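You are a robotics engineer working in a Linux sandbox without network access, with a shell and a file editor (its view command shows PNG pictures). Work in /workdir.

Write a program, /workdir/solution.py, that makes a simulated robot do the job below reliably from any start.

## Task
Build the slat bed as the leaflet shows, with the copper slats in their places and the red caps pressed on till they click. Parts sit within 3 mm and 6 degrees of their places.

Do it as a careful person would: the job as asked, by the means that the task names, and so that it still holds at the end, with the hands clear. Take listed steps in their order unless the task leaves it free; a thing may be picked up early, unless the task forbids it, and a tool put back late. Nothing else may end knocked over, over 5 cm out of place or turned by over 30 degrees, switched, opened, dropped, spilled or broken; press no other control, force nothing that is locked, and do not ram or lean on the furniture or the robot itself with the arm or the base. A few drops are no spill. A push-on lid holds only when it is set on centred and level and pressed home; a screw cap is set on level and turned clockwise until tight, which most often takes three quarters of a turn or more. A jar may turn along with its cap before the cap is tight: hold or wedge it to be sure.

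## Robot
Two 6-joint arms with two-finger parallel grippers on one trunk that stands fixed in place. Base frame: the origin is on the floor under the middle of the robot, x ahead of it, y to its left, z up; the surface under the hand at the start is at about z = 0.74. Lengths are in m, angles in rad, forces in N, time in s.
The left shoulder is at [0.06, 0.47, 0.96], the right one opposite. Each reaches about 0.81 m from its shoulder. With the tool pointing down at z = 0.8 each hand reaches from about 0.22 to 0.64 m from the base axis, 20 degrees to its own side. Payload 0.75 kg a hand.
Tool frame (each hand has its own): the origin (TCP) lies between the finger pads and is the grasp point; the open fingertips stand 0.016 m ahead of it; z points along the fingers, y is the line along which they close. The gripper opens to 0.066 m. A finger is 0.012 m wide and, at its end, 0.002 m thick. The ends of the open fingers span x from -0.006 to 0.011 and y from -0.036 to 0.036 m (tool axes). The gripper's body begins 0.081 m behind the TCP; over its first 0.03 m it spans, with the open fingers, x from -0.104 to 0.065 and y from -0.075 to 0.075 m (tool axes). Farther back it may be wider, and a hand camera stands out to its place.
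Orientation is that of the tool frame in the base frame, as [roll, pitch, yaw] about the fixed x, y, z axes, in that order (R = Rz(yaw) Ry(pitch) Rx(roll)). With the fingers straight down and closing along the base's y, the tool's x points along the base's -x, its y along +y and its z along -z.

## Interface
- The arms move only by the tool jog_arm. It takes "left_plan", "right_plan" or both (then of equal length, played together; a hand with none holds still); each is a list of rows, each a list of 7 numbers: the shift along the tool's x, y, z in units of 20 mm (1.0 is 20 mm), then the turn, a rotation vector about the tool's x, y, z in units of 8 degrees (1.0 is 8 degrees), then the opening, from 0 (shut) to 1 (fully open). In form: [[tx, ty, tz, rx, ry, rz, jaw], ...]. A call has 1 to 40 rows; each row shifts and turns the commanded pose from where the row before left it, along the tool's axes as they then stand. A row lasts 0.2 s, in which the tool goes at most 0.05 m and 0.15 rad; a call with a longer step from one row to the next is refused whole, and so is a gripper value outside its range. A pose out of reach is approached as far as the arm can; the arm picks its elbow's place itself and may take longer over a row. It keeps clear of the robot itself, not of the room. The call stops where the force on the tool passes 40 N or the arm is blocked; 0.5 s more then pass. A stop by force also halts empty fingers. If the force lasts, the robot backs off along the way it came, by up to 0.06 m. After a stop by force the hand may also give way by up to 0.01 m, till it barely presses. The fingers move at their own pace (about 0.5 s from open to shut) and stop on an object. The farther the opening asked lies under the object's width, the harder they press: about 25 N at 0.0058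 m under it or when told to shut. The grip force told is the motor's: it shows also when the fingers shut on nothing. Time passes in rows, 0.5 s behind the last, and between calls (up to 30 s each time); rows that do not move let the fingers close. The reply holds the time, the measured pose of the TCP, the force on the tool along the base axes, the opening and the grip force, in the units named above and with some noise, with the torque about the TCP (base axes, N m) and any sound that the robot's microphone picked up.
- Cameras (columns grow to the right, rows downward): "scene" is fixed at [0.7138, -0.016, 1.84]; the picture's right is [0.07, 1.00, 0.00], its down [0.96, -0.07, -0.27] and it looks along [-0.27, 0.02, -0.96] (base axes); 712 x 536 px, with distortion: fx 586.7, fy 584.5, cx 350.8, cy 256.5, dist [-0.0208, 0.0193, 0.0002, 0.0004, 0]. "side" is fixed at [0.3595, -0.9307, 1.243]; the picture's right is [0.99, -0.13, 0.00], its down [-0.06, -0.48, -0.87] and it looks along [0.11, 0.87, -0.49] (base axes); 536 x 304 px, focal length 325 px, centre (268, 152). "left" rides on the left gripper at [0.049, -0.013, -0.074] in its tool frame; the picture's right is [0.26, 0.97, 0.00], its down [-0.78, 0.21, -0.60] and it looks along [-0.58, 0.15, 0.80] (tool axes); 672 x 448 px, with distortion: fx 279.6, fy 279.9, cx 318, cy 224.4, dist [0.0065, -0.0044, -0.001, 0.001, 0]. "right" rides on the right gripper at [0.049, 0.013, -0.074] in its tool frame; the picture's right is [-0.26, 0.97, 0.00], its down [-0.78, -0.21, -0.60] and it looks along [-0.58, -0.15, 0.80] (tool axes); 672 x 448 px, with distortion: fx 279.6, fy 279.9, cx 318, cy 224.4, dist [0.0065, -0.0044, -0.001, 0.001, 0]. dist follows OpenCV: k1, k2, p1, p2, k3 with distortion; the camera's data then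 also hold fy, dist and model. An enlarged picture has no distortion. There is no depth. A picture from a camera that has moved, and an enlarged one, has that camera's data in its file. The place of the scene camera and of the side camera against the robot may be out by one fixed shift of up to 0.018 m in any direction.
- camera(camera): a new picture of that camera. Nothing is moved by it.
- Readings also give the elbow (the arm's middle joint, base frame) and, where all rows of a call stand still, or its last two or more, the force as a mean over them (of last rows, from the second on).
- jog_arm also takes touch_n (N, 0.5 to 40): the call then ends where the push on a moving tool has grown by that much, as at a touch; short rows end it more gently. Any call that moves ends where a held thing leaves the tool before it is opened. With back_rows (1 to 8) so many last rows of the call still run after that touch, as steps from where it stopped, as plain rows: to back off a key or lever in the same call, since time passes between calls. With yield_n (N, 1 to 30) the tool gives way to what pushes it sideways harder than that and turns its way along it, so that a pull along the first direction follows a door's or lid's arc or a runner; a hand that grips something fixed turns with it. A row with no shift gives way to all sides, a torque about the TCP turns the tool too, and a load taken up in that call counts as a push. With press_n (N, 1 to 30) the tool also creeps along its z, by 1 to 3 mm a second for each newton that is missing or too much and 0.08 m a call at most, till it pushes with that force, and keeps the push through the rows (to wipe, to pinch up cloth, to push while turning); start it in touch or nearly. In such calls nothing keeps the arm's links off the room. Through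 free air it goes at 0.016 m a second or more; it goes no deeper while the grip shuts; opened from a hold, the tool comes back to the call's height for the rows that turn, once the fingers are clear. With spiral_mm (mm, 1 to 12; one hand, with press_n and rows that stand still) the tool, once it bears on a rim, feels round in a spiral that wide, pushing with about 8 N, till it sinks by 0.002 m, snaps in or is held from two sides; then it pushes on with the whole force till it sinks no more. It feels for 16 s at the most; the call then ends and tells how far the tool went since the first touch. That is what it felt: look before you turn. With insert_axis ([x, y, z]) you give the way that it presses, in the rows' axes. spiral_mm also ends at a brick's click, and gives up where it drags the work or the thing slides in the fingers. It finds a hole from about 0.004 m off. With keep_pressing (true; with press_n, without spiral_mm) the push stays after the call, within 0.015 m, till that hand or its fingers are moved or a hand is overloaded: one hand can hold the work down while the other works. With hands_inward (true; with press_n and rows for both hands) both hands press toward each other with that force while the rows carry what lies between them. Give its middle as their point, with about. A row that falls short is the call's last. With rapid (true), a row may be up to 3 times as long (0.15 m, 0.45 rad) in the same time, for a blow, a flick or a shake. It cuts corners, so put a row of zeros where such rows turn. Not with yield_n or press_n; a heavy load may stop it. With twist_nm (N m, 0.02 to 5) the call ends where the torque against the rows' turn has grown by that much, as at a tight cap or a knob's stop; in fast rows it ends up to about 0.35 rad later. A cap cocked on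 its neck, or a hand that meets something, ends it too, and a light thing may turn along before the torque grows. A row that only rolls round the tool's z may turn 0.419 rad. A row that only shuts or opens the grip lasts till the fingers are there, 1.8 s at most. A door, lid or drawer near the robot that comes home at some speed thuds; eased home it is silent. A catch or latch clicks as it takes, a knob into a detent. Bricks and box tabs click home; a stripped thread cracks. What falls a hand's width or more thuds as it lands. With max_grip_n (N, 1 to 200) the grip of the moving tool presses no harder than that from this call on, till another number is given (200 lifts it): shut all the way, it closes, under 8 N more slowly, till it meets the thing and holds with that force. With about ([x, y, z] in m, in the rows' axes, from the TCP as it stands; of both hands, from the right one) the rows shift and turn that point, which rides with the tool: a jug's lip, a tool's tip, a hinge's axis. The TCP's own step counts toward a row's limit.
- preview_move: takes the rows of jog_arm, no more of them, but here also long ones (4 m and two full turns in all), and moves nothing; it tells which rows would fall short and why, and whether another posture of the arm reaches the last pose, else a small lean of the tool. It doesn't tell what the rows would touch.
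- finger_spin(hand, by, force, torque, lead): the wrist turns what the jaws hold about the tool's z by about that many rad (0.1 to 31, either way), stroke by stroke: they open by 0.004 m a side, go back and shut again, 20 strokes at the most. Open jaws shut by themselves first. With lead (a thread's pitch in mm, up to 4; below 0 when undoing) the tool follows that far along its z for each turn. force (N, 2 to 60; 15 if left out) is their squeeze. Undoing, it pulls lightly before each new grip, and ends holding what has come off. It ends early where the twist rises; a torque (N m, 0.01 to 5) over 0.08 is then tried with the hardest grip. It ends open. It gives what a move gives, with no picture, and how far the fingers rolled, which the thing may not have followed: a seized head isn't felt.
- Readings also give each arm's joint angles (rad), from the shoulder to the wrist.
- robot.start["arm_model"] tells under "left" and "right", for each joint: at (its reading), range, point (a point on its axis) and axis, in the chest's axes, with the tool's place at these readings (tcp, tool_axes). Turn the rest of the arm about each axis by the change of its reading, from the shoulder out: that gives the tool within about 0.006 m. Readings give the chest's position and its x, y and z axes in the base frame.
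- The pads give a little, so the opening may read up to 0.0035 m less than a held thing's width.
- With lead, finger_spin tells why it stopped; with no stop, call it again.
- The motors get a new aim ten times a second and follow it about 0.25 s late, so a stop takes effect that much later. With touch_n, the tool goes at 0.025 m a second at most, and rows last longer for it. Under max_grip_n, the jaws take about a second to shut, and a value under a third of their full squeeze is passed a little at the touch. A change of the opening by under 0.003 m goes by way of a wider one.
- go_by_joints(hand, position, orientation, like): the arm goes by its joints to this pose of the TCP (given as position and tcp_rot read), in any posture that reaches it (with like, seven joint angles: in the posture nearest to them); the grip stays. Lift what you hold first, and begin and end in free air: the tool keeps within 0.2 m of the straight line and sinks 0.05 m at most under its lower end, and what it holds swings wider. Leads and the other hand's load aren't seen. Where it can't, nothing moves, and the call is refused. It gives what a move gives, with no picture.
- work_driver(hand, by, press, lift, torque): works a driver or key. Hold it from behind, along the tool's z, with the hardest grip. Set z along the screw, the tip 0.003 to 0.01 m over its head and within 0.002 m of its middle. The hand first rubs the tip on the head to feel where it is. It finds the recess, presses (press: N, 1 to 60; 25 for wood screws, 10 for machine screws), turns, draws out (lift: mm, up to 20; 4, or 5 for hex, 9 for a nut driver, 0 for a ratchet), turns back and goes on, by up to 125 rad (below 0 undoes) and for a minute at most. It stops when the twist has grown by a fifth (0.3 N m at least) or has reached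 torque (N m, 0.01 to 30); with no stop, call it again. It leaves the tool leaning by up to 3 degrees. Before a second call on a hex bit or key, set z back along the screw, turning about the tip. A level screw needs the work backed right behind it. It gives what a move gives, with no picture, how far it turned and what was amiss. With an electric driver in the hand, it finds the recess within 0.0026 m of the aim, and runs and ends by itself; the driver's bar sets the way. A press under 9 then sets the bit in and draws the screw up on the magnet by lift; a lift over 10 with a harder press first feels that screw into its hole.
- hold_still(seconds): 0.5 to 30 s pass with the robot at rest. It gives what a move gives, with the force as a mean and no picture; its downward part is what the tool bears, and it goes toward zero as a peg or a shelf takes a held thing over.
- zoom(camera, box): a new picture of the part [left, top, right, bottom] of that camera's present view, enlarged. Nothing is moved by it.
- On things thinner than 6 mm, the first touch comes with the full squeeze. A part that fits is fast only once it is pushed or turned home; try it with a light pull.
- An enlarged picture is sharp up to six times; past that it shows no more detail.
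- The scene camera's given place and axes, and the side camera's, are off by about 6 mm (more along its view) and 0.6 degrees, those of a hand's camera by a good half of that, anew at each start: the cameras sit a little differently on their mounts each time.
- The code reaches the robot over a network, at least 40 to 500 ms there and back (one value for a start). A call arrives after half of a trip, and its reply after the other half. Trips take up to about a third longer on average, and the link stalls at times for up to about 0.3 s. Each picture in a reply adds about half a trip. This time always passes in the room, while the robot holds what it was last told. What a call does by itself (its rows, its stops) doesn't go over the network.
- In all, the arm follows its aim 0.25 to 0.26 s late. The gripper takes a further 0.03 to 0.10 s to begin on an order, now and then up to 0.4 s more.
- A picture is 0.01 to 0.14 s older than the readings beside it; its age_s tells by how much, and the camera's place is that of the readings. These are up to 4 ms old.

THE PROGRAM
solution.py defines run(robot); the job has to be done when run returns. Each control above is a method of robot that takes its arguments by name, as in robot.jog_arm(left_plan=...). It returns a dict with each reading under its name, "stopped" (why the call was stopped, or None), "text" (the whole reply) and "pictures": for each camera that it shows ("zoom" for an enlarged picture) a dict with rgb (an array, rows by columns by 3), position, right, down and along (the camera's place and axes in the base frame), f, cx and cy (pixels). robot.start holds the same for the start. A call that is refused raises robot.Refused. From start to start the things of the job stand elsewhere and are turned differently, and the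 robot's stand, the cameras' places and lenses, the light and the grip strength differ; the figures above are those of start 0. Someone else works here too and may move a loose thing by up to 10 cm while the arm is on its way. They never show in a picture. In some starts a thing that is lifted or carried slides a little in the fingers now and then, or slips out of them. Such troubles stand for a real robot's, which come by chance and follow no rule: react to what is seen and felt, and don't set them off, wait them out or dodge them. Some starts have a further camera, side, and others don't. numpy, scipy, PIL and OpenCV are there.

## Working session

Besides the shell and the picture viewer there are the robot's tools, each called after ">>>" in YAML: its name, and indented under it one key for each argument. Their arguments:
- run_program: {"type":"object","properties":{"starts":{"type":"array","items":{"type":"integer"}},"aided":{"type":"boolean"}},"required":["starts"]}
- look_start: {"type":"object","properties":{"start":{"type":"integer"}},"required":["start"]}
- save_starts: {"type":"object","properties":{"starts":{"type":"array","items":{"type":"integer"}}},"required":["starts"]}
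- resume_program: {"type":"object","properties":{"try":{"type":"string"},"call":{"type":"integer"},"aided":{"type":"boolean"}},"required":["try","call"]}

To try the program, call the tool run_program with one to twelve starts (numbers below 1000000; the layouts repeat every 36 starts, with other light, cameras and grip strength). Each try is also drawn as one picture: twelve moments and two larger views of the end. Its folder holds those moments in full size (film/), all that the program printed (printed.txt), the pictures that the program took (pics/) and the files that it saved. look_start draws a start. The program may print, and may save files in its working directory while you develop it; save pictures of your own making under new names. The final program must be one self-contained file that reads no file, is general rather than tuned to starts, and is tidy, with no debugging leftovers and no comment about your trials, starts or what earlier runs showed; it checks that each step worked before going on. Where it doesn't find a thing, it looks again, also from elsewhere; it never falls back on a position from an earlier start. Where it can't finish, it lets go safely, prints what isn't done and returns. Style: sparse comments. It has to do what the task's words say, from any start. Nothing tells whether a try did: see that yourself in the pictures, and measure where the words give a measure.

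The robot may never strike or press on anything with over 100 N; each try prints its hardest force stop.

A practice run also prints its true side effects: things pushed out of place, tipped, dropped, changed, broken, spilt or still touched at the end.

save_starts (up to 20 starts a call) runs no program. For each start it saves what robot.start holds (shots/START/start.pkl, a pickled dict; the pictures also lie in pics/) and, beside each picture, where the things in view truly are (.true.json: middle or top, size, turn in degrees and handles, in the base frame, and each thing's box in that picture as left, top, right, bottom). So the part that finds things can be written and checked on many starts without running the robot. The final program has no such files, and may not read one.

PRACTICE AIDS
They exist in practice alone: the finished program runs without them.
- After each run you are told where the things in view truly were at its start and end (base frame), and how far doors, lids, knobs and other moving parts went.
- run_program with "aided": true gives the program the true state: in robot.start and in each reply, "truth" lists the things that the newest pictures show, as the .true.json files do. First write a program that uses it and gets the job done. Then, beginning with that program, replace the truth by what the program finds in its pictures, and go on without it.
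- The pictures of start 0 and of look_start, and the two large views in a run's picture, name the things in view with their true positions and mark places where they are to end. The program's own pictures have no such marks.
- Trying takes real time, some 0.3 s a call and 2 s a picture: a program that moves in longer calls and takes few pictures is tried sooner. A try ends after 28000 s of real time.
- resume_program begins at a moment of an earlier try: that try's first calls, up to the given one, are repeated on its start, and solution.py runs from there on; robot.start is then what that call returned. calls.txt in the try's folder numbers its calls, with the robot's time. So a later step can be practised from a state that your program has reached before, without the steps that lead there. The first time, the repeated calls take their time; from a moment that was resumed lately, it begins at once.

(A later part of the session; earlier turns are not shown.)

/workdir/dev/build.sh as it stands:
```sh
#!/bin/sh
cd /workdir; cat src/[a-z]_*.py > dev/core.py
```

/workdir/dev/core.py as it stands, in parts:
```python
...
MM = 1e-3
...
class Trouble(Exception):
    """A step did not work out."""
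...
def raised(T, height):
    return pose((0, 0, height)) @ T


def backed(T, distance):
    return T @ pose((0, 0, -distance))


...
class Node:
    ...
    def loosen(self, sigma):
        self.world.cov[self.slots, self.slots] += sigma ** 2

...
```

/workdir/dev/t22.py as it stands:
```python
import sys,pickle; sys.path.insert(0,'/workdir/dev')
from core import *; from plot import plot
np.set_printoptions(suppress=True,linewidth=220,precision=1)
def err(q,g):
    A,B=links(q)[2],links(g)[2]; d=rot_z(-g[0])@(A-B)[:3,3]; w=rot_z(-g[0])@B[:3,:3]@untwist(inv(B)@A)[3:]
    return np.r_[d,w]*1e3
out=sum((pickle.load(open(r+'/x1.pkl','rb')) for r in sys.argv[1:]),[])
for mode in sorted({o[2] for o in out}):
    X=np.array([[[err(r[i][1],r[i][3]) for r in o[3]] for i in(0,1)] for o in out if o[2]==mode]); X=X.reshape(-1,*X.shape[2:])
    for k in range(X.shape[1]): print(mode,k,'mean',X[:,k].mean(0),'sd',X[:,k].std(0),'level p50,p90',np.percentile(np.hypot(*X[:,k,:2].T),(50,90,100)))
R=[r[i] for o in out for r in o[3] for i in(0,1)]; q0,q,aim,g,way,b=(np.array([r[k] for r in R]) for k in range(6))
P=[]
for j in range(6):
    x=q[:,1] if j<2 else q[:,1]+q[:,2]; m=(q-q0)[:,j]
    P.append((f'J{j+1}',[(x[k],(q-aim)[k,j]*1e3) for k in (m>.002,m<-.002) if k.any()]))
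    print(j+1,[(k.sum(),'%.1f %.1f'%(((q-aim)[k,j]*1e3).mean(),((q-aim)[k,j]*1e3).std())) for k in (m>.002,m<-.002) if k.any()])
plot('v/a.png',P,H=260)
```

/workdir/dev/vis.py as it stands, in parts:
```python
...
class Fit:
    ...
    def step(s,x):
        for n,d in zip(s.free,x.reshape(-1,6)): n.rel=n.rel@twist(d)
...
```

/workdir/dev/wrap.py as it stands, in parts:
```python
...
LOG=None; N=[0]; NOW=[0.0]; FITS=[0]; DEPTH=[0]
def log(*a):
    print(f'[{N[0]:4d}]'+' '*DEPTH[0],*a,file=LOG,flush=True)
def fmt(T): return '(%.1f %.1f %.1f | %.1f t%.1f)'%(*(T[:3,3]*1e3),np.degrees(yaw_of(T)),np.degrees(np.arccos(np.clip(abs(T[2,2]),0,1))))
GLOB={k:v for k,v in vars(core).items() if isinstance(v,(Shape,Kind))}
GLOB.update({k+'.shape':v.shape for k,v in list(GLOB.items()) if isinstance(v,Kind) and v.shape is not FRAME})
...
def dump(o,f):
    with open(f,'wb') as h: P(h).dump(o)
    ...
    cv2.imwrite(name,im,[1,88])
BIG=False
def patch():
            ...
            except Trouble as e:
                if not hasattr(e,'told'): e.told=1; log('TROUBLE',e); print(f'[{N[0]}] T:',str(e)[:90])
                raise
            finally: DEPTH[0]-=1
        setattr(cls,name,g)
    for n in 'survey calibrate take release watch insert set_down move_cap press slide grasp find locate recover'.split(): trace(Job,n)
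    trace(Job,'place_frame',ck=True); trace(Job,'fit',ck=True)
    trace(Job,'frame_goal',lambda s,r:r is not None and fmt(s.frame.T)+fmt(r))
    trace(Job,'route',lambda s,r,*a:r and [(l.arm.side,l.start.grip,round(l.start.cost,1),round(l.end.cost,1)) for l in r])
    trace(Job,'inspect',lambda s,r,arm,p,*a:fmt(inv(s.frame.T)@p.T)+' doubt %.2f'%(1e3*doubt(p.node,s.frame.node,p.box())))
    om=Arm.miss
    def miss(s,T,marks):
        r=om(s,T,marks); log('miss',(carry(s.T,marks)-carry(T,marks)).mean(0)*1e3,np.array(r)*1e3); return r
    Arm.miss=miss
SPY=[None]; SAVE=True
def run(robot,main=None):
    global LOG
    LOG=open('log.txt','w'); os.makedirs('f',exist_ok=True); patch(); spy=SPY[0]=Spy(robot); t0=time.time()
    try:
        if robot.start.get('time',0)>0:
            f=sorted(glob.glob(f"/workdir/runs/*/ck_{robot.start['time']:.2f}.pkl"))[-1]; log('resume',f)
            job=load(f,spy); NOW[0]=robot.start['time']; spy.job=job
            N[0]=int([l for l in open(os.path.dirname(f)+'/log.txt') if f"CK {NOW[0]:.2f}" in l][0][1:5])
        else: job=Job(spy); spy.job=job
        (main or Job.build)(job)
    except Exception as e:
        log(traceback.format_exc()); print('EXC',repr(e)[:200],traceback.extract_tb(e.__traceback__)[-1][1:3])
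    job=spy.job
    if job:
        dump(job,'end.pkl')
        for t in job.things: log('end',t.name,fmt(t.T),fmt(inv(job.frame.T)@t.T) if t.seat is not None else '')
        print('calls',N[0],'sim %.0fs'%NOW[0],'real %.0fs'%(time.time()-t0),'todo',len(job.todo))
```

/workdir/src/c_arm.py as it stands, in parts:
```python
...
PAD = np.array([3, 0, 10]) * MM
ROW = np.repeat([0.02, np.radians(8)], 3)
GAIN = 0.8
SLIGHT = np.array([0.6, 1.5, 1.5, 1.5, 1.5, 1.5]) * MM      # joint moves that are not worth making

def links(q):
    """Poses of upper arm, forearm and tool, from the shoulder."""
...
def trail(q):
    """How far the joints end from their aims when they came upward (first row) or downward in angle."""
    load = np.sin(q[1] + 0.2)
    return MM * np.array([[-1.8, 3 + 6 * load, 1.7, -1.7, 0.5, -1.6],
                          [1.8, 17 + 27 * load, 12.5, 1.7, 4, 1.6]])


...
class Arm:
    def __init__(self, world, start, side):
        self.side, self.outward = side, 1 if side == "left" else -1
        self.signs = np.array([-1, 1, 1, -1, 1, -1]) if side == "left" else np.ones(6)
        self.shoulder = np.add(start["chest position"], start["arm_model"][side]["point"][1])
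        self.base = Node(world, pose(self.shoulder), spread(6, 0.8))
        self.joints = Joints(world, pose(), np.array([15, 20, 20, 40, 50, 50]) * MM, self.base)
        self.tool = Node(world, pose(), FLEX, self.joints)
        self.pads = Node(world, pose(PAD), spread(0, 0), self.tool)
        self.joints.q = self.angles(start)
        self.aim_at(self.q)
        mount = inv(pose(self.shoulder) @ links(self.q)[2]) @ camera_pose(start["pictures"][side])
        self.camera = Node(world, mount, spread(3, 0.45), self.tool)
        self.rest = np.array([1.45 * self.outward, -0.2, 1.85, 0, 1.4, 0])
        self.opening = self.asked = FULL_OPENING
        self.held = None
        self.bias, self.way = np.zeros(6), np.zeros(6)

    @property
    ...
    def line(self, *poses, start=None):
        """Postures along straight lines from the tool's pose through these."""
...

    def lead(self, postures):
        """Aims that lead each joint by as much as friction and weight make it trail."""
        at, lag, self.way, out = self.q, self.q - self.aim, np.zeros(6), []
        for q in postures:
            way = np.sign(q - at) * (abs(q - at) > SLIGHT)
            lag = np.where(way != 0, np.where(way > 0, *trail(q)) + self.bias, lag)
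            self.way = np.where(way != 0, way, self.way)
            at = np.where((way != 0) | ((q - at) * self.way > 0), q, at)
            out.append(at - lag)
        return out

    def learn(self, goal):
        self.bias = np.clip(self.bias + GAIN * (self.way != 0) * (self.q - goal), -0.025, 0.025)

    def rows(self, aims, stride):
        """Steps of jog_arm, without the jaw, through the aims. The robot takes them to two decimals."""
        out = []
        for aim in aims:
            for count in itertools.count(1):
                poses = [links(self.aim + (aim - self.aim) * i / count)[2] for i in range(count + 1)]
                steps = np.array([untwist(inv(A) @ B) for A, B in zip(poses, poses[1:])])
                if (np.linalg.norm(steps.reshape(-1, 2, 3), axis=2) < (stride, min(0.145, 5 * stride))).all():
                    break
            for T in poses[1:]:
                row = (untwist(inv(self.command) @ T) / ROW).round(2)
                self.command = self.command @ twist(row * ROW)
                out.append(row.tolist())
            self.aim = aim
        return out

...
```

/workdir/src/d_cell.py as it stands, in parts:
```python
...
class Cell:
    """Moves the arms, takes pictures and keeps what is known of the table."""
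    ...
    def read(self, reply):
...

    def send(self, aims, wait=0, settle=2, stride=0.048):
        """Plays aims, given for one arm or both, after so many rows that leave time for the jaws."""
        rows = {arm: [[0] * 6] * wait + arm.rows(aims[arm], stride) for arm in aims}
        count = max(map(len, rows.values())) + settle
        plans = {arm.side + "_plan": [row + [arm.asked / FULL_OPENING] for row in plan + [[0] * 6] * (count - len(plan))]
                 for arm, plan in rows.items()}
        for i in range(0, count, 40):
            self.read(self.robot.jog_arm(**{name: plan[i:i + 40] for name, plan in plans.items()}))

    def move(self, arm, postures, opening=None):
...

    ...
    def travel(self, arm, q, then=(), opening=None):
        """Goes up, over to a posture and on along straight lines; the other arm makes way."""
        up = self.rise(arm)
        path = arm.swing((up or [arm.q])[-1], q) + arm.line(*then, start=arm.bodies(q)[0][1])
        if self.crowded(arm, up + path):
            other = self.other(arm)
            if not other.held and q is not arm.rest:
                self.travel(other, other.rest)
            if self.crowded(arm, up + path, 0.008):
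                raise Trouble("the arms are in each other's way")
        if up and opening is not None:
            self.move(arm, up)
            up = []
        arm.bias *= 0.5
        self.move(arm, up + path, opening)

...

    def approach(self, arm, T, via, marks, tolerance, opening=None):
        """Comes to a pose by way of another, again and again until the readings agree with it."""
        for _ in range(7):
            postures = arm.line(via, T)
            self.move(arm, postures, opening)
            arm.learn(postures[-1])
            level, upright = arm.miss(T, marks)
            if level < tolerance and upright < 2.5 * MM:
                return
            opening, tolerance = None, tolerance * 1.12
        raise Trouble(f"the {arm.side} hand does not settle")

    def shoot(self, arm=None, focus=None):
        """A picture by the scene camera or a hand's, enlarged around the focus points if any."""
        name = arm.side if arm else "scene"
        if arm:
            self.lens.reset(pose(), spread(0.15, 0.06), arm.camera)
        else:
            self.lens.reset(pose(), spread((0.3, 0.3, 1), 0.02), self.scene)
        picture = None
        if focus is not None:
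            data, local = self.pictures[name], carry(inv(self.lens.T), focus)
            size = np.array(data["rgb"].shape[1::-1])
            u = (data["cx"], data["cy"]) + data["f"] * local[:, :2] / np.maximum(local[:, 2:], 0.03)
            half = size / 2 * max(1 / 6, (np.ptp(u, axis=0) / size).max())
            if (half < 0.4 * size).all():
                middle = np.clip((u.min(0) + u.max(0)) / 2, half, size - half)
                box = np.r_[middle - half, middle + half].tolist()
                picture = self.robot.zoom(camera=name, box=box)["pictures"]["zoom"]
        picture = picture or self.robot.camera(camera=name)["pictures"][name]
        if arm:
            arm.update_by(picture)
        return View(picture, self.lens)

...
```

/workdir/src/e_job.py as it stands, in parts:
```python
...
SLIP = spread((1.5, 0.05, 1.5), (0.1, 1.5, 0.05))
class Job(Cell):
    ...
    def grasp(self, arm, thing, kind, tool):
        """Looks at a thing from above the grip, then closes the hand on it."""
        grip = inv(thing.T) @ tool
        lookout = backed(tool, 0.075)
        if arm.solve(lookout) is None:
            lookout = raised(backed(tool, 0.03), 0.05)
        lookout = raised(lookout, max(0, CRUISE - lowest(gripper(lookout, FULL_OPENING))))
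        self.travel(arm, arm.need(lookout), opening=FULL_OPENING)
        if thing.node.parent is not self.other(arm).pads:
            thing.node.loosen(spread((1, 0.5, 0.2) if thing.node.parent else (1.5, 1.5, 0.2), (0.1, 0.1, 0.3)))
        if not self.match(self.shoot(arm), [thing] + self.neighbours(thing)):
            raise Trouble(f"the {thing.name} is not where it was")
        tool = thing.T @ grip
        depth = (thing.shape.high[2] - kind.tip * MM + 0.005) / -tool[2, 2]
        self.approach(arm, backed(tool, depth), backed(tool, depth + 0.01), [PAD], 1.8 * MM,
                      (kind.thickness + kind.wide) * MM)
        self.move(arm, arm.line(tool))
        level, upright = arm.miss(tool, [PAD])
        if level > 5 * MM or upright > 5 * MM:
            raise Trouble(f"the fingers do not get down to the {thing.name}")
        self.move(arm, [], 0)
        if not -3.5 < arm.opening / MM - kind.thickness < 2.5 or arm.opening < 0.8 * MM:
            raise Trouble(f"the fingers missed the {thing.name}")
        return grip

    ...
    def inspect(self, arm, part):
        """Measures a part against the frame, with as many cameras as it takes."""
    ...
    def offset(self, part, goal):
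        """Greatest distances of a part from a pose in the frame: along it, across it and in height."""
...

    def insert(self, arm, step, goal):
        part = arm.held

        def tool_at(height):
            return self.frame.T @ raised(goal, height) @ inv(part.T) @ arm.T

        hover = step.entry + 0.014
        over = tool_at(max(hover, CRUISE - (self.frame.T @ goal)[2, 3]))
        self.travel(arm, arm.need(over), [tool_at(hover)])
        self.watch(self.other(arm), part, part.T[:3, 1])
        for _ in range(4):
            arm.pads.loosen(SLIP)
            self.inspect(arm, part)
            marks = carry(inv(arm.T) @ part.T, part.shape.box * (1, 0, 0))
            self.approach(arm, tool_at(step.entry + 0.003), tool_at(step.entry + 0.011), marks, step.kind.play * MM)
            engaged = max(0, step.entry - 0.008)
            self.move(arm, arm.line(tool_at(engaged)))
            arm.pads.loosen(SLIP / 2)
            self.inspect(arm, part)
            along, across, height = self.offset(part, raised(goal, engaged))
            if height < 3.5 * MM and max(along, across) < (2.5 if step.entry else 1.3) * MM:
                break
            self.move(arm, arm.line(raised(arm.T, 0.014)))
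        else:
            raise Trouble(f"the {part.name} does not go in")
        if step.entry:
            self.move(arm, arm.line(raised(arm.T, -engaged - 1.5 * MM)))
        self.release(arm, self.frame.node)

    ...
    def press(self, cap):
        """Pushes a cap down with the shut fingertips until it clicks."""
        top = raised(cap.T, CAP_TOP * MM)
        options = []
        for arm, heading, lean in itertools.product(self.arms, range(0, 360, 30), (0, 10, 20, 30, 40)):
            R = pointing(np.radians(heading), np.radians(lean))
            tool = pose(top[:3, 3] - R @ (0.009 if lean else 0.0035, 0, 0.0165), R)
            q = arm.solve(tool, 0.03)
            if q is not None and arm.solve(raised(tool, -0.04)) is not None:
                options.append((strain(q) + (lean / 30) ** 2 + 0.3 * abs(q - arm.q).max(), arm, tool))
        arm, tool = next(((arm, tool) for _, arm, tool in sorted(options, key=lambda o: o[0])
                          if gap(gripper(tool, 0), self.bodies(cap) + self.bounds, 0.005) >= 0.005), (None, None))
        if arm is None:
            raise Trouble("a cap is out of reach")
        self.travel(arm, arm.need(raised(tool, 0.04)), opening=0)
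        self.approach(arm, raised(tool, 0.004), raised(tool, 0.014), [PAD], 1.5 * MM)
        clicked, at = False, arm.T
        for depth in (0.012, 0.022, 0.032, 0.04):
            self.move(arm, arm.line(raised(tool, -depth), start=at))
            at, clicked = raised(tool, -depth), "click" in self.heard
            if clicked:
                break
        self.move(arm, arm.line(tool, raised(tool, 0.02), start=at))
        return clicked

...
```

```bash
cd /workdir; python3 dev/t22.py runs/018_start*
```

```text
0 0 mean [ 0.3 -0.   0.2 -0.1 -0.9  0.4] sd [0.7 0.6 1.6 3.1 4.  2.8] level p50,p90 [0.9 1.6 1.8]
0 1 mean [-0.7 -0.1 -1.5 -0.2  2.7 -0.1] sd [0.6 0.4 1.6 1.8 2.9 2.4] level p50,p90 [0.9 1.5 1.7]
0 2 mean [-0.1 -0.  -0.3  0.4  1.3 -0.2] sd [1.  0.7 1.4 2.8 4.5 2.5] level p50,p90 [1.  1.6 2.9]
0 3 mean [-0.2 -0.1 -0.1  0.4  0.9 -0.5] sd [1.1 0.7 2.  2.5 6.2 3.3] level p50,p90 [1.1 2.  2.4]
0 4 mean [-0.6  0.3 -1.  -0.3  2.8  0.9] sd [1.5 0.6 2.1 2.  6.4 3.6] level p50,p90 [1.  3.1 3.7]
1 0 mean [ 0.3  0.1  0.2  0.1 -0.7  0.5] sd [0.7 0.7 0.9 2.5 3.4 2.9] level p50,p90 [0.7 1.8 2. ]
1 1 mean [-0.4  0.  -0.6 -0.1  2.1 -0.5] sd [0.6 0.6 0.9 2.  2.8 2.5] level p50,p90 [0.7 1.4 1.7]
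1 2 mean [-0.4 -0.  -1.1 -0.2  1.7 -0.3] sd [0.7 0.6 1.2 2.2 4.3 2.5] level p50,p90 [0.9 1.3 2.6]
1 3 mean [-0.3  0.  -0.1  1.   1.  -0. ] sd [0.9 0.7 1.5 2.5 5.2 3.1] level p50,p90 [1.  1.6 2.7]
1 4 mean [ 0.1 -0.  -0.1  0.1 -0.3  0.5] sd [0.8 0.8 1.7 2.3 4.4 1.9] level p50,p90 [1.1 1.7 2.2]
2 0 mean [ 0.3  0.1  0.3 -0.1 -1.1  0.7] sd [0.8 0.8 1.  2.2 3.7 3.5] level p50,p90 [1.  1.9 2.2]
2 1 mean [-0.4 -0.1 -1.  -0.6  1.7  0.3] sd [0.9 0.6 0.9 2.1 3.5 2.7] level p50,p90 [1.  1.7 2.4]
2 2 mean [-0.   0.1 -0.4  0.8  0.7 -1. ] sd [0.9 0.6 1.6 2.4 4.9 3. ] level p50,p90 [0.9 1.4 2.5]
2 3 mean [-0.  -0.  -0.1  0.2 -0.1  0.1] sd [1.2 0.5 2.  1.4 5.  2.6] level p50,p90 [0.8 1.7 3.6]
2 4 mean [-0.2  0.  -0.1 -0.1  1.1  0.5] sd [1.  0.5 1.6 1.9 4.3 3. ] level p50,p90 [0.9 1.5 2.8]
3 0 mean [ 0.1  0.2  0.3  0.3 -0.6 -0.1] sd [0.8 0.8 1.2 2.7 3.1 2.7] level p50,p90 [0.9 1.7 2.7]
3 1 mean [-0.2 -0.2 -1.4  0.1  1.5  0.9] sd [1.2 0.7 1.5 2.1 4.  2.9] level p50,p90 [1.  2.1 3.5]
3 2 mean [ 0.  -0.  -0.5 -0.4  1.2  0.5] sd [0.9 0.8 1.6 2.1 3.6 3. ] level p50,p90 [0.9 1.7 2.3]
3 3 mean [-0.7 -0.1 -0.9 -0.1  2.1 -0.6] sd [0.9 0.8 1.7 2.  4.6 3.8] level p50,p90 [0.9 2.3 2.8]
3 4 mean [ 0.2  0.1 -0.2 -0.5  0.8  0.2] sd [1.2 0.8 1.8 2.8 4.6 2.8] level p50,p90 [1.1 2.3 2.8]
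1 [(np.int64(57), '-0.8 1.1'), (np.int64(49), '1.2 1.2')]
2 [(np.int64(327), '8.6 3.4'), (np.int64(40), '39.1 3.2')]
3 [(np.int64(316), '3.1 5.7'), (np.int64(73), '9.4 5.5')]
4 [(np.int64(114), '-1.0 3.6'), (np.int64(128), '1.4 3.5')]
5 [(np.int64(44), '4.1 4.1'), (np.int64(372), '3.1 4.7')]
6 [(np.int64(178), '-1.4 3.7'), (np.int64(174), '1.0 3.4')]
```

```bash
cd /workdir
python3 - <<'EOF'
p='/workdir/src/c_arm.py'; s=open(p).read()
s=s.replace("def rows(self, aims, stride):","def rows(self, aims):").replace("< (stride, min(0.145, 5 * stride))).all()","< (0.048, 0.145)).all()")
s=s.replace("GAIN = 0.8\n","").replace("        self.bias, self.way = np.zeros(6), np.zeros(6)\n","")
a=s.index("    def lead(self"); b=s.index("    def rows(self")
s=s[:a]+'''    def lead(self, postures):
        """Aims that lead each joint by as much as friction and weight make it trail."""
        at, lag, way, out = self.q, self.q - self.aim, np.zeros(6), []
        for q in postures:
            moving = (abs(q - at) > SLIGHT) | ((q - at) * way > 0)
            way = np.where(moving, np.sign(q - at), way)
            lag = np.where(moving, np.where(way > 0, *trail(q)), lag)
            at = np.where(moving, q, at)
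            out.append(at - lag)
        return out

'''+s[b:]
s=s.replace("""[[-1.8, 3 + 6 * load, 1.7, -1.7, 0.5, -1.6],
                          [1.8, 17 + 27 * load, 12.5, 1.7, 4, 1.6]]""","""[[-1.6, 3 + 6 * load, 1.7, -1.5, 1, -1.4],
                          [1.6, 17 + 27 * load, 12, 1.5, 3.8, 1.4]]""")
open(p,'w').write(s)
p='/workdir/src/d_cell.py'; s=open(p).read()
s=s.replace("wait=0, settle=2, stride=0.048):","wait=0):").replace("arm.rows(aims[arm], stride)","arm.rows(aims[arm])").replace("+ settle","+ 2").replace("        arm.bias *= 0.5\n","")
a=s.index("    def approach(self"); b=s.index("    def shoot(self")
s=s[:a]+s[b:]
open(p,'w').write(s)
p='/workdir/src/e_job.py'; s=open(p).read()
s=s.replace("""        self.approach(arm, backed(tool, depth), backed(tool, depth + 0.01), [PAD], 1.8 * MM,
                      (kind.thickness + kind.wide) * MM)
        self.move(arm, arm.line(tool))
""","""        self.move(arm, arm.line(backed(tool, depth), tool), (kind.thickness + kind.wide) * MM)
""")
a=s.index("        for _ in range(4):\n            arm.pads.loosen(SLIP)"); b=s.index("        else:\n            raise Trouble(f\"the {part.name} does not go in")
s=s[:a]+'''        engaged = max(0, step.entry - 0.008)
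        for _ in range(6):
            arm.pads.loosen(SLIP)
            self.inspect(arm, part)
            self.move(arm, arm.line(tool_at(step.entry + 0.004), tool_at(engaged)))
            arm.pads.loosen(SLIP / 2)
            self.inspect(arm, part)
            along, across, height = self.offset(part, raised(goal, engaged))
            if height < 4 * MM and max(along, across) < (2.5 if step.entry else 1.3) * MM:
                break
            self.move(arm, arm.line(raised(arm.T, 0.014)))
'''+s[b:]
s=s.replace("        self.approach(arm, raised(tool, 0.004), raised(tool, 0.014), [PAD], 1.5 * MM)\n","        self.move(arm, arm.line(raised(tool, 0.004)))\n")
open(p,'w').write(s)
p='/workdir/dev/wrap.py'; s=open(p).read()
s=s.replace("""    Arm.miss=miss
""","""    Arm.miss=miss
    ol=Arm.lead
    def lead(s,postures):
        if len(postures): GOAL[s.side]=(postures[-1],s.q,s.held.name if s.held else '',sys._getframe(2).f_code.co_name)
        return ol(s,postures)
    Arm.lead=lead
    osend=Cell.send
    def send(s,aims,*a,**k):
        osend(s,aims,*a,**k)
        for arm in aims:
            g=GOAL.pop(arm.side,None)
            if g:
                MOVES.append((N[0],arm.side,*g,arm.q,arm.aim)); log('  err',(links(arm.q)[2]-links(g[0])[2])[:3,3]*1e3)
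    Cell.send=send
""").replace("BIG=False","BIG=False; GOAL={}; MOVES=[]").replace("        dump(job,'end.pkl')","        dump(job,'end.pkl'); pickle.dump(MOVES,open('moves.pkl','wb'))").replace("round(l.start.cost,1),round(l.end.cost,1)","'%.1f %.1f'%(l.start.cost,l.end.cost)")
s=s.replace("""def log(*a):
    print(f'[{N[0]:4d}]'+' '*DEPTH[0],*a,file=LOG,flush=True)""","""def log(*a):
    if a[0]=='  err': print(*a,end='',file=LOG,flush=True)
    else: print(f'\\n[{N[0]:4d}]'+' '*DEPTH[0],*a,end='',file=LOG,flush=True)""")
open(p,'w').write(s)
EOF
sh dev/build.sh
cat > solution.py <<'EOF'
import sys; sys.path.insert(0,'/workdir/dev')
import wrap
def run(robot): wrap.run(robot)
EOF
```

```text
(no output)
```

>>> run_program:
  starts: [0,3,7]

```text
start 0: the program ran to its end; ended at 153 s after 95 calls; force stops 0; side effects: sb comb0 is still touched; picture: runs/019_start0/film.png
truly, at the start (base frame, m): slat frame middle [0.448, -0.006, 0.773], turned -144.0 degrees; slag pan middle [0.537, -0.407, 0.755], turned 0.0 degrees; slat comb middle [0.485, -0.217, 0.768], turned 0.0 degrees; slat comb middle [0.485, -0.247, 0.768], turned 0.0 degrees; steel slat middle [0.477, 0.333, 0.769], turned -1.0 degrees; steel slat middle [0.477, 0.307, 0.769], turned -1.0 degrees; copper slat middle [0.479, 0.437, 0.769], turned -1.0 degrees; steel slat middle [0.476, 0.281, 0.769], turned -1.0 degrees; copper slat middle [0.479, 0.411, 0.769], turned -1.0 degrees; copper slat middle [0.478, 0.385, 0.769], turned -1.0 degrees; steel slat middle [0.476, 0.255, 0.769], turned -1.0 degrees; copper slat middle [0.478, 0.359, 0.769], turned -1.0 degrees; steel slat middle [0.476, 0.229, 0.769], turned -1.0 degrees; steel slat middle [0.475, 0.203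, 0.769], turned -1.0 degrees; fence middle [0.485, -0.29, 0.763], turned 0.0 degrees; fence middle [0.485, -0.335, 0.763], turned 0.0 degrees
truly, at the end (base frame, m): slat frame middle [0.448, -0.006, 0.773], turned -144.0 degrees; slag pan middle [0.448, -0.005, 0.757], turned 36.0 degrees; slat comb middle [0.409, 0.033, 0.8], turned 36.0 degrees; slat comb middle [0.485, -0.247, 0.768], turned 0.0 degrees; steel slat middle [0.477, 0.333, 0.769], turned -1.0 degrees; steel slat middle [0.477, 0.307, 0.769], turned -1.0 degrees; copper slat middle [0.479, 0.437, 0.769], turned -1.0 degrees; steel slat middle [0.476, 0.281, 0.769], turned -1.0 degrees; copper slat middle [0.479, 0.411, 0.769], turned -1.0 degrees; copper slat middle [0.478, 0.385, 0.769], turned -1.0 degrees; steel slat middle [0.476, 0.255, 0.769], turned -1.0 degrees; copper slat middle [0.478, 0.359, 0.769], turned -1.0 degrees; steel slat middle [0.476, 0.229, 0.769], turned -1.0 degrees; steel slat middle [0.475, 0.203, 0.769], turned -1.0 degrees; fence middle [0.485, -0.29, 0.763], turned 0.0 degrees; fence middle [0.485, -0.335, 0.763], turned 0.0 degrees
[95] T: the comb does not go in
EXC Trouble('the comb does not go in') (1484, 'insert')
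calls 95 sim 153s real 208s todo 18

start 3: the program ran to its end; ended at 268 s after 123 calls; force stops 0; side effects: sb comb0 is still touched; picture: runs/019_start3/film.png
truly, at the start (base frame, m): slat frame middle [0.482, -0.073, 0.773], turned -174.0 degrees; slag pan middle [0.538, -0.503, 0.755], turned 1.0 degrees; slat comb middle [0.484, -0.313, 0.768], turned 1.0 degrees; slat comb middle [0.485, -0.343, 0.768], turned 1.0 degrees; steel slat middle [0.501, 0.227, 0.769], turned 3.0 degrees; steel slat middle [0.502, 0.201, 0.769], turned 3.0 degrees; copper slat middle [0.495, 0.331, 0.769], turned 3.0 degrees; steel slat middle [0.503, 0.175, 0.769], turned 3.0 degrees; copper slat middle [0.496, 0.305, 0.769], turned 3.0 degrees; copper slat middle [0.498, 0.279, 0.769], turned 3.0 degrees; steel slat middle [0.505, 0.149, 0.769], turned 3.0 degrees; copper slat middle [0.499, 0.253, 0.769], turned 3.0 degrees; steel slat middle [0.506, 0.123, 0.769], turned 3.0 degrees; steel slat middle [0.508, 0.097, 0.769], turned 3.0 degrees; fence middle [0.485, -0.386, 0.763], turned 1.0 degrees; fence middle [0.486, -0.431, 0.763], turned 1.0 degrees
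truly, at the end (base frame, m): slat frame middle [0.402, -0.042, 0.773], turned -173.0 degrees; slag pan middle [0.402, -0.042, 0.757], turned 7.0 degrees; slat comb middle [0.39, 0.01, 0.803], turned 7.0 degrees; slat comb middle [0.485, -0.343, 0.768], turned 1.0 degrees; steel slat middle [0.501, 0.227, 0.769], turned 3.0 degrees; steel slat middle [0.502, 0.201, 0.769], turned 3.0 degrees; copper slat middle [0.495, 0.331, 0.769], turned 3.0 degrees; steel slat middle [0.503, 0.175, 0.769], turned 3.0 degrees; copper slat middle [0.496, 0.305, 0.769], turned 3.0 degrees; copper slat middle [0.498, 0.279, 0.769], turned 3.0 degrees; steel slat middle [0.505, 0.149, 0.769], turned 3.0 degrees; copper slat middle [0.499, 0.253, 0.769], turned 3.0 degrees; steel slat middle [0.506, 0.123, 0.769], turned 3.0 degrees; steel slat middle [0.508, 0.097, 0.769], turned 3.0 degrees; fence middle [0.485, -0.386, 0.763], turned 1.0 degrees; fence middle [0.486, -0.431, 0.763], turned 1.0 degrees
[123] T: the comb does not go in
EXC Trouble('the comb does not go in') (1484, 'insert')
calls 123 sim 268s real 344s todo 18

start 7: the program ran to its end; ended at 101 s after 43 calls; force stops 1, the hardest at 40 N; side effects: sb base is still touched; picture: runs/019_start7/film.png
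truly, at the start (base frame, m): slat frame middle [0.571, -0.015, 0.773], turned 162.0 degrees; slag pan middle [0.645, -0.4, 0.755], turned 1.0 degrees; slat comb middle [0.59, -0.211, 0.768], turned 1.0 degrees; slat comb middle [0.591, -0.241, 0.768], turned 1.0 degrees; steel slat middle [0.577, 0.339, 0.769], turned 0.0 degrees; steel slat middle [0.577, 0.313, 0.769], turned 0.0 degrees; copper slat middle [0.578, 0.443, 0.769], turned 0.0 degrees; steel slat middle [0.577, 0.287, 0.769], turned 0.0 degrees; copper slat middle [0.578, 0.417, 0.769], turned 0.0 degrees; copper slat middle [0.578, 0.391, 0.769], turned 0.0 degrees; steel slat middle [0.577, 0.261, 0.769], turned 0.0 degrees; copper slat middle [0.577, 0.365, 0.769], turned 0.0 degrees; steel slat middle [0.577, 0.235, 0.769], turned 0.0 degrees; steel slat middle [0.577, 0.209, 0.769], turned 0.0 degrees; fence middle [0.591, -0.284, 0.763], turned 1.0 degrees; fence middle [0.592, -0.329, 0.763], turned 1.0 degrees
truly, at the end (base frame, m): slat frame middle [0.57, -0.012, 0.773], turned 161.0 degrees; slag pan middle [0.645, -0.4, 0.755], turned 1.0 degrees; slat comb middle [0.59, -0.211, 0.768], turned 1.0 degrees; slat comb middle [0.591, -0.241, 0.768], turned 1.0 degrees; steel slat middle [0.577, 0.339, 0.769], turned 0.0 degrees; steel slat middle [0.577, 0.313, 0.769], turned 0.0 degrees; copper slat middle [0.578, 0.443, 0.769], turned 0.0 degrees; steel slat middle [0.577, 0.287, 0.769], turned 0.0 degrees; copper slat middle [0.578, 0.417, 0.769], turned 0.0 degrees; copper slat middle [0.578, 0.391, 0.769], turned 0.0 degrees; steel slat middle [0.577, 0.261, 0.769], turned 0.0 degrees; copper slat middle [0.577, 0.365, 0.769], turned 0.0 degrees; steel slat middle [0.577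, 0.235, 0.769], turned 0.0 degrees; steel slat middle [0.577, 0.209, 0.769], turned 0.0 degrees; fence middle [0.591, -0.284, 0.763], turned 1.0 degrees; fence middle [0.592, -0.329, 0.763], turned 1.0 degrees
[43] T: stopped in row 5 (left hand): the force on the tool passed its limit at 40 N (the readings
EXC Trouble('stopped in row 5 (left hand): the force on the tool passed its limit at 40 N (the readings are from after the stop); the commanded pose is now the measured one') (1047, 'read')
calls 43 sim 101s real 110s todo 19
```

```bash
cd /workdir; sed -n '/fit pan/,/^\[  7[0-9]\]/p' runs/019_start0/log.txt | cut -c1-170; echo; sed -n '/place_frame/,/Traceback/p' runs/019_start7/log.txt | cut -c1-220;  sed -n '/place_frame/,/fit pan/p' runs/019_start3/log.txt | cut -c1-200
```

```text
[  38] fit pan
[  38]  route pan (444.8 -6.5 746.7 | 36.6 t0.1)
[  38]   -> route [('right', 44, '0.0 0.2')]
[  38]  take right pan (536.2 -372.2 767.5 | -179.7 t10.0)
[  38]   grasp right pan pan (536.2 -372.2 767.5 | -179.7 t10.0)
[  39]    . jog r n26 F[ 8.4  1.5 -2.3] o66.0    err [-0.  -0.3  0.9]
[  40]    fit 0040_021 right f280 pan:0.72/216 z2=1 d [ 0.5 -0.6 -0.1] (535.7 -408.6 744.9 | 0.3 t0.1) 0.1s
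[  41]    . jog r n15 F[-6.6 -1.8  2.2] o20.5    err [ 1.  -0.9  1.3]
[  41]    miss [ 1.  -0.9  1.2] [1.4 1.2]
[  42]    . jog r n4 F[-7.2 -2.1  3.2] o2.5  
[  42]  insert right pan (0.0 0.0 6.9 | -0.0 t0.0)
[  43]   . jog r n32 F[-0.3 -0.7  1.6] o2.5    err [-2.2 -0.1 -3.2]
[  43]   watch left pan 
[  43]   inspect right pan
[  44]    fit 0044_022 left f1059 pan:0.80/243 fr:0.80/242 z2=8 d [-0.5  0.  -0.3] (442.2 -7.0 757.0 | 36.5 t0.7) 0.2s
[  45]    fit 0045_023 right f280 pan:0.79/124 fr:0.85/120 z2=8 d [-0.5 -0.2 -0.4] (441.5 -6.9 756.8 | 36.6 t0.8) 0.1s
[  45]    -> inspect (-2.9 1.3 17.0 | 0.1 t0.8) doubt 0.43
[  46]   . jog r n6 F[ -8.7 -12.4   3.5] o2.5    err [ 0.2 -0.2 -0.2]
[  46]   inspect right pan
[  47]    fit 0047_024 left f1077 pan:0.85/197 fr:0.78/280 z2=2 d [ 0.1  0.2 -0.2] (444.8 -6.3 746.3 | 36.4 t0.1) 0.1s
[  48]    fit 0048_025 right f280 pan:0.83/123 fr:0.83/112 z2=3 d [ 0.  -0.3 -0.1] (444.5 -5.8 746.3 | 36.5 t0.0) 0.1s
[  48]    -> inspect (0.2 0.4 6.5 | 0.0 t0.0) doubt 0.34
[  48]   release right 
[  49]    . jog r n4 F[ 6.   9.  -1.3] o12.7  
[  50]  . jog r n13 F[ 1.9  1.1 -5.4] o12.7    err [ 1.1  1.2 -0.9]
[  51]  . jog r n4 F[-0.9 -0.7 -0.9] o65.7  
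[  51]  inspect right pan
[  52]   fit 0052_026 left f1077 pan:0.88/254 fr:0.77/425 z2=0 d [0.1 0.1 0.3] (444.6 -5.7 746.6 | 36.4 t0.1) 0.1s
[  53]   fit 0053_027 right f280 pan:0.73/216 fr:0.87/322 z2=1 d [-0.   0.2  0.1] (444.6 -5.5 746.7 | 36.4 t0.0) 0.0s
[  53]   -> inspect (0.4 0.6 6.9 | -0.1 t0.0) doubt 0.30
[  53] CK 109.00
[  53] fit comb
[  53]  route comb (412.6 37.3 746.7 | 36.5 t0.0)
[  53]   -> route [('right', 25, '0.2 0.2')]
[  53]  take right comb (481.8 -217.4 784.1 | -179.8 t20.1)
[  53]   grasp right comb comb (481.8 -217.4 784.1 | -179.8 t20.1)
[  54]    . jog r n19 F[ 7.   5.7 -3. ] o65.7    err [-1.1  0.4  0.1]
[  55]    fit 0055_028 right f280 comb:0.68/176 tr:0.76/159 co:0.73/193 z2=2 d [-0.1 -0.  -0. ] (482.4 -217.4 749.2 | 0.2 t0.3) 0.1s
[  56]    . jog r n14 F[-6.1 -4.2  2.9] o19.5    err [-1.1  0.2  0.9]
[  56]    miss [-1.1  0.3  1. ] [1.1 1. ]
[  57]    . jog r n4 F[-5.1 -3.6  2.4] o4.0  
[  57]  insert right comb (-0.0 54.0 6.9 | 0.0 t0.0)
[  58]   . jog r n25 F[-4.1 -6.7 -0.4] o4.0    err [-3.6 -1.8 -7.7]
[  58]   watch left comb 
[  58]   inspect right comb
[  59]    fit 0059_029 left f718 comb:0.78/334 fr:0.80/337 z2=1 d [ 0.3  0.9 -0.1] (408.9 36.2 795.5 | 36.5 t0.9) 0.1s
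[  60]    fit 0060_030 right f280 comb:0.66/134 fr:0.82/177 z2=2 d [ 0.1 -0.7 -0.3] (408.5 36.0 795.9 | 36.4 t0.9) 0.1s
[  61]    fit 0061_031 scene f1851 comb:0.82/117 fr:0.75/462 z2=1 d [0.1 0.2 0. ] (408.7 36.2 795.9 | 36.5 t0.9) 0.0s
[  61]    -> inspect (-3.9 55.4 56.0 | 0.0 t0.9) doubt 0.25
[  62]   . jog r n7 F[2.2 3.4 1.5] o4.0    err [-0.2 -0.9 -3. ]
[  62]   inspect right comb
[  63]    fit 0063_032 left f735 comb:0.77/332 fr:0.81/359 z2=6 d [-0.6 -0.3  0.4] (411.8 36.1 778.7 | 36.4 t2.0) 0.1s
[  64]    fit 0064_033 right f280 comb:0.65/132 fr:0.80/160 z2=1 d [-0.   0.  -0.1] (411.6 36.4 779.3 | 36.4 t2.0) 0.0s
[  64]    -> inspect (-1.4 53.8 39.5 | -0.1 t2.0) doubt 0.28
[  65]   . jog r n5 F[ 5.9  8.6 -8.5] o4.0    err [-2.  -1.6 -8.1]
[  65]   inspect right comb
[  66]    fit 0066_034 left f727 comb:0.78/322 fr:0.79/351 z2=0 d [ 0.1  0.1 -0.1] (409.5 34.4 785.1 | 36.4 t3.2) 0.1s
[  67]    fit 0067_035 right f280 comb:0.64/134 fr:0.82/169 z2=2 d [ 0.  -0.2 -0.1] (409.6 34.6 785.5 | 36.4 t3.2) 0.0s
[  67]    -> inspect (-4.1 53.6 45.6 | -0.0 t3.1) doubt 0.31
[  68]   . jog r n8 F[-0.3 -1.  -0.1] o4.0    err [-2.3 -2.4 -5.1]
[  68]   inspect right comb
[  69]    fit 0069_036 left f739 comb:0.79/312 fr:0.81/373 z2=21 d [-1.5 -0.8 -0.5] (408.5 33.9 775.6 | 36.4 t4.1) 0.1s
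[  70]    fit 0070_037 right f280 comb:0.59/138 fr:0.81/160 z2=2 d [ 0.1 -0.3 -0. ] (408.1 34.1 775.8 | 36.4 t4.1) 0.1s

[  38] place_frame
[  38]  frame_goal
[  38]   -> frame_goal (573.6 -11.6 739.8 | -17.9 t0.1)(443.6 -11.6 740.0 | -17.9 t0.0)
[  38]  slide (443.6 -11.6 740.0 | -17.9 t0.0)
[  38]   grasp left frame end (447.9 67.6 783.7 | -107.9 t10.0)
[  39]    . jog l n37 F[-7.4  6.8  1.1] o66.1    err [0.8 1.6 0.1]
[  40]    fit 0040_021 left f280 frame:0.77/209 z2=0 d [-0.3 -0.2 -0. ] (573.3 -11.8 739.8 | -18.0 t0.0) 0.1s
[  41]    . jog l n14 F[-5.3  6.2  2.7] o34.0    err [1.2 0.  0.7]
[  41]    miss [ 1.2 -0.   0.7] [1.2 0.7]
[  42]    . jog l n4 F[-7.5  7.6  8.5] o15.8  
[  42]   grasp right frame wall (545.6 -95.5 778.8 | 162.0 t20.0)
[  43]    . jog l n40 F[0.9 1.7 2.5] o15.8 stopped in row 5 (left hand): the force on the tool passed its limit at 40 N (the readings are from after the stop); the commanded pose is now the measured one 
[  43]    TROUBLE stopped in row 5 (left hand): the force on the tool passed its limit at 40 N (the readings are from after the stop); the commanded pose is now the measured one
[  43] Traceback (most recent call last):
    self.place_frame()
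    ~~~~~~~~~~~~~~~~^^
  File "/workdir/dev/wrap.py", line 85, in g
    r=f(s,*a,**k)
  File "/workdir/dev/core.py", line 1679, in place_frame
    self.slide(goal)
    ~~~~~~~~~~^^^^^^
  File "/workdir/dev/wrap.py", line 85, in g
    r=f(s,*a,**k)
  File "/workdir/dev/core.py", line 1642, in slide
    self.grasp(arm, self.frame, kind, self.frame.T @ inv(start) @ tool)
    ~~~~~~~~~~^^^^^^^^^^^^^^^^^^^^^^^^^^^^^^^^^^^^^^^^^^^^^^^^^^^^^^^^^
  File "/workdir/dev/wrap.py", line 85, in g
    r=f(s,*a,**k)
  File "/workdir/dev/core.py", line 1387, in grasp
    self.travel(arm, arm.need(lookout), opening=FULL_OPENING)
    ~~~~~~~~~~~^^^^^^^^^^^^^^^^^^^^^^^^^^^^^^^^^^^^^^^^^^^^^^
  File "/workdir/dev/core.py", line 1094, in travel
    self.travel(other, other.rest)
    ~~~~~~~~~~~^^^^^^^^^^^^^^^^^^^
  File "/workdir/dev/core.py", line 1100, in travel
    self.move(arm, up + path, opening)
    ~~~~~~~~~^^^^^^^^^^^^^^^^^^^^^^^^^
  File "/workdir/dev/core.py", line 1061, in move
    self.send({arm: arm.lead(postures)}, wait=0 if opening is None else 2)
    ~~~~~~~~~^^^^^^^^^^^^^^^^^^^^^^^^^^^^^^^^^^^^^^^^^^^^^^^^^^^^^^^^^^^^^
  File "/workdir/dev/wrap.py", line 109, in send
    osend(s,aims,*a,**k)
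    ~~~~~^^^^^^^^^^^^^^^
  File "/workdir/dev/core.py", line 1056, in send
    self.read(self.robot.jog_arm(**{name: plan[i:i + 40] for name, plan in plans.items()}))
    ~~~~~~~~~^^^^^^^^^^^^^^^^^^^^^^^^^^^^^^^^^^^^^^^^^^^^^^^^^^^^^^^^^^^^^^^^^^^^^^^^^^^^^^
  File "/workdir/dev/core.py", line 1047, in read
    raise Trouble(reply["stopped"])
core.Trouble: stopped in row 5 (left hand): the force on the tool passed its limit at 40 N (the readings are from after the stop); the commanded pose is now the measured one

[  43] end frame (573.3 -11.8 739.8 | -18.0 t0.0) 
[  43] end tray (595.8 -314.5 740.5 | 1.1 t0.1) 
[  43] end rack (577.1 330.6 740.1 | 0.0 t0.1) 
[  43] end comb (594.1 -207.1 749.2 | 1.0 t0.1) 
[  43] end comb (594.6 -237.0 749.2 | 1.0 t0.1) 
[  43] end steel slat (577.6 213.5 748.6 | 0.1 t0.1) 
[  43] end steel slat (577.5 239.5 748.9 | 0.1 t0.1) 
[  43] end steel slat (577.5 265.4 748.9 | 0.1 t0.1) 
[  43] end steel slat (577.4 291.5 748.9 | 0.1 t0.1) 
[  43] end steel slat (577.5 317.6 749.0 | 0.0 t0.4) 
[  43] end steel slat (577.5 343.5 749.0 | 0.1 t0.1) 
[  43] end copper slat (577.4 369.6 749.0 | 0.1 t0.1) 
[  43] end copper slat (577.3 395.6 749.1 | 0.0 t0.1) 
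[  43] end copper slat (577.3 421.6 749.1 | 0.0 t0.1) 
[  43] end copper slat (577.2 447.4 749.4 | -0.0 t0.4) 
[  43] end pan (649.3 -396.6 745.0 | 1.1 t0.0) 
[  43] end fence (596.2 -325.2 744.8 | 1.0 t0.0) 
[  43] end fence (595.4 -280.0 744.9 | 1.0 t0.0) 
[  43] end cap (392.5 -374.9 740.0 | 0.1 t0.0) 
[  43] end cap (395.9 -430.4 740.0 | 0.1 t0.0) 
[  43] end cap (504.8 -468.6 740.0 | 0.1 t0.0) 
[  43] end cap (662.4 -511.5 740.0 | 0.1 t0.0) 
[  38] place_frame
[  38]  frame_goal
[  38]   -> frame_goal (481.9 -69.0 739.8 | 6.5 t0.0)(401.9 -39.0 740.0 | 6.5 t0.0)
[  38]  slide (401.9 -39.0 740.0 | 6.5 t0.0)
[  38]   grasp left frame wall (471.3 18.6 778.7 | -173.5 t20.0)
[  39]    . jog l n34 F[-0.1 -0.2  1.6] o66.1    err [ 1.6 -1.3  0.4]
[  40]    fit 0040_021 left f280 frame:0.86/228 z2=0 d [-0.6 -0.2  0. ] (481.3 -69.2 739.8 | 6.6 t0.0) 0.1s
[  41]    . jog l n15 F[-7.8 11.4  2.2] o21.3    err [-1.8  0.9 -1.6]
[  41]    miss [-1.9  0.8 -1.6] [2.1 1.6]
[  42]    . jog l n4 F[-6.8  7.6  3.6] o4.0  
[  42]   grasp right frame end (342.5 -122.1 783.6 | 96.6 t10.0)
[  43]    . jog r n38 F[ 7.1  7.5 -1.6] o66.0    err [0.5 0.2 1.5]
[  44]    fit 0044_022 right f280 frame:0.80/223 z2=1 d [-0.2  0.7 -0. ] (481.1 -68.4 739.8 | 6.7 t0.0) 0.1s
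[  45]    . jog r n14 F[-3.2 -3.8  3. ] o34.2    err [1.  0.  1.5]
[  45]    miss [1.  0.1 1.5] [1.  1.5]
[  46]    . jog r n4 F[-6.3 -7.   4.7] o16.0  
[  46]   miss [0. 0. 0.] [0. 0.]
[  46]   miss [0. 0. 0.] [0. 0.]
[  47]   . jog l n7 F[ 17.  -20.  -10.3] o4.0 r n7 F[  9.5   6.7 -10.4] o16.1    err [ 6.  -0.8  0.3]  err [ 9.2 -3.9  0.6]
[  48]   fit 0048_023 scene f1425 frame:0.81/410 z2=1 d [ 1.6  1.2 -0. ] (466.8 -60.9 740.0 | 7.7 t0.0) 0.2s
[  48]   miss [ 6.1 -0.9  0.3] [6.1 0.3]
[  48]   miss [ 9.4 -4.   0.5] [10.2  0.5]
[  49]   . jog l n7 F[ 14.1 -16.8 -10.4] o3.8 r n7 F[ 12.9  11.3 -11.2] o16.1    err [6.1 1.4 0.5]  err [11.7 -4.   0.7]
[  50]   fit 0050_024 scene f1436 frame:0.80/425 z2=0 d [ 0.3  0.9 -0. ] (445.0 -50.5 740.0 | 8.4 t0.0) 0.2s
[  50]   miss [6.1 1.3 0.5] [6.3 0.5]
[  50]   miss [11.9 -4.2  0.7] [12.6  0.7]
[  51]   . jog l n7 F[ 11.7 -14.7  -8.4] o4.0 r n7 F[ 13.6  12.7 -16.6] o16.2    err [9.3 1.9 0.6]  err [15.7 -4.   1.1]
[  52]   fit 0052_025 scene f1442 frame:0.85/427 z2=0 d [-0.2 -0.7 -0. ] (424.5 -43.1 740.0 | 7.8 t0.0) 0.1s
[  52]   miss [9.3 1.8 0.6] [9.5 0.6]
[  52]   miss [15.9 -4.   1.1] [16.4  1.1]
[  53]   . jog l n7 F[ 11.7 -13.6  -8.5] o4.0 r n7 F[ 12.6  10.  -12.8] o16.3    err [10.5  2.7  0.6]  err [17.5 -4.1  1.6]
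[  54]   fit 0054_026 scene f1443 frame:0.81/428 z2=0 d [ 0.1 -1.   0. ] (403.0 -37.8 740.0 | 7.0 t0.0) 0.1s
[  55]   . jog l n5 F[-3.3  4.  -3.3] o4.0 r n5 F[ 1.   0.1 -7.4] o16.2  
[  56]   . jog l n4 F[ 2.  -1.8 -0.4] o21.9  
[  57]   . jog r n4 F[ 0.4 -0.9 -3.5] o34.1  
[  58]   . jog l n13 F[ 1.   0.3 -5.3] o21.9    err [-0.6  0.4 -0.6]
[  59]   . jog r n12 F[ 0.2 -0.4 -5.1] o34.1    err [ 0.9 -2.   0.5]
[  60]   fit 0060_027 scene f1441 frame:0.80/460 z2=0 d [-0.7  0.1  0. ] (402.3 -37.7 740.0 | 7.0 t0.0) 0.1s
[  61]   fit 0061_028 left f280 frame:0.85/192 z2=0 d [-0.1 -0.1 -0. ] (402.2 -37.8 740.0 | 7.0 t0.0) 0.1s
[  62]   fit 0062_029 right f280 frame:0.74/225 z2=2 d [-0.2 -0.  -0. ] (402.1 -37.8 740.0 | 7.0 t0.0) 0.1s
[  62]  frame_goal
[  62]   -> frame_goal False
[  62] CK 150.80
[  62] fit pan
```

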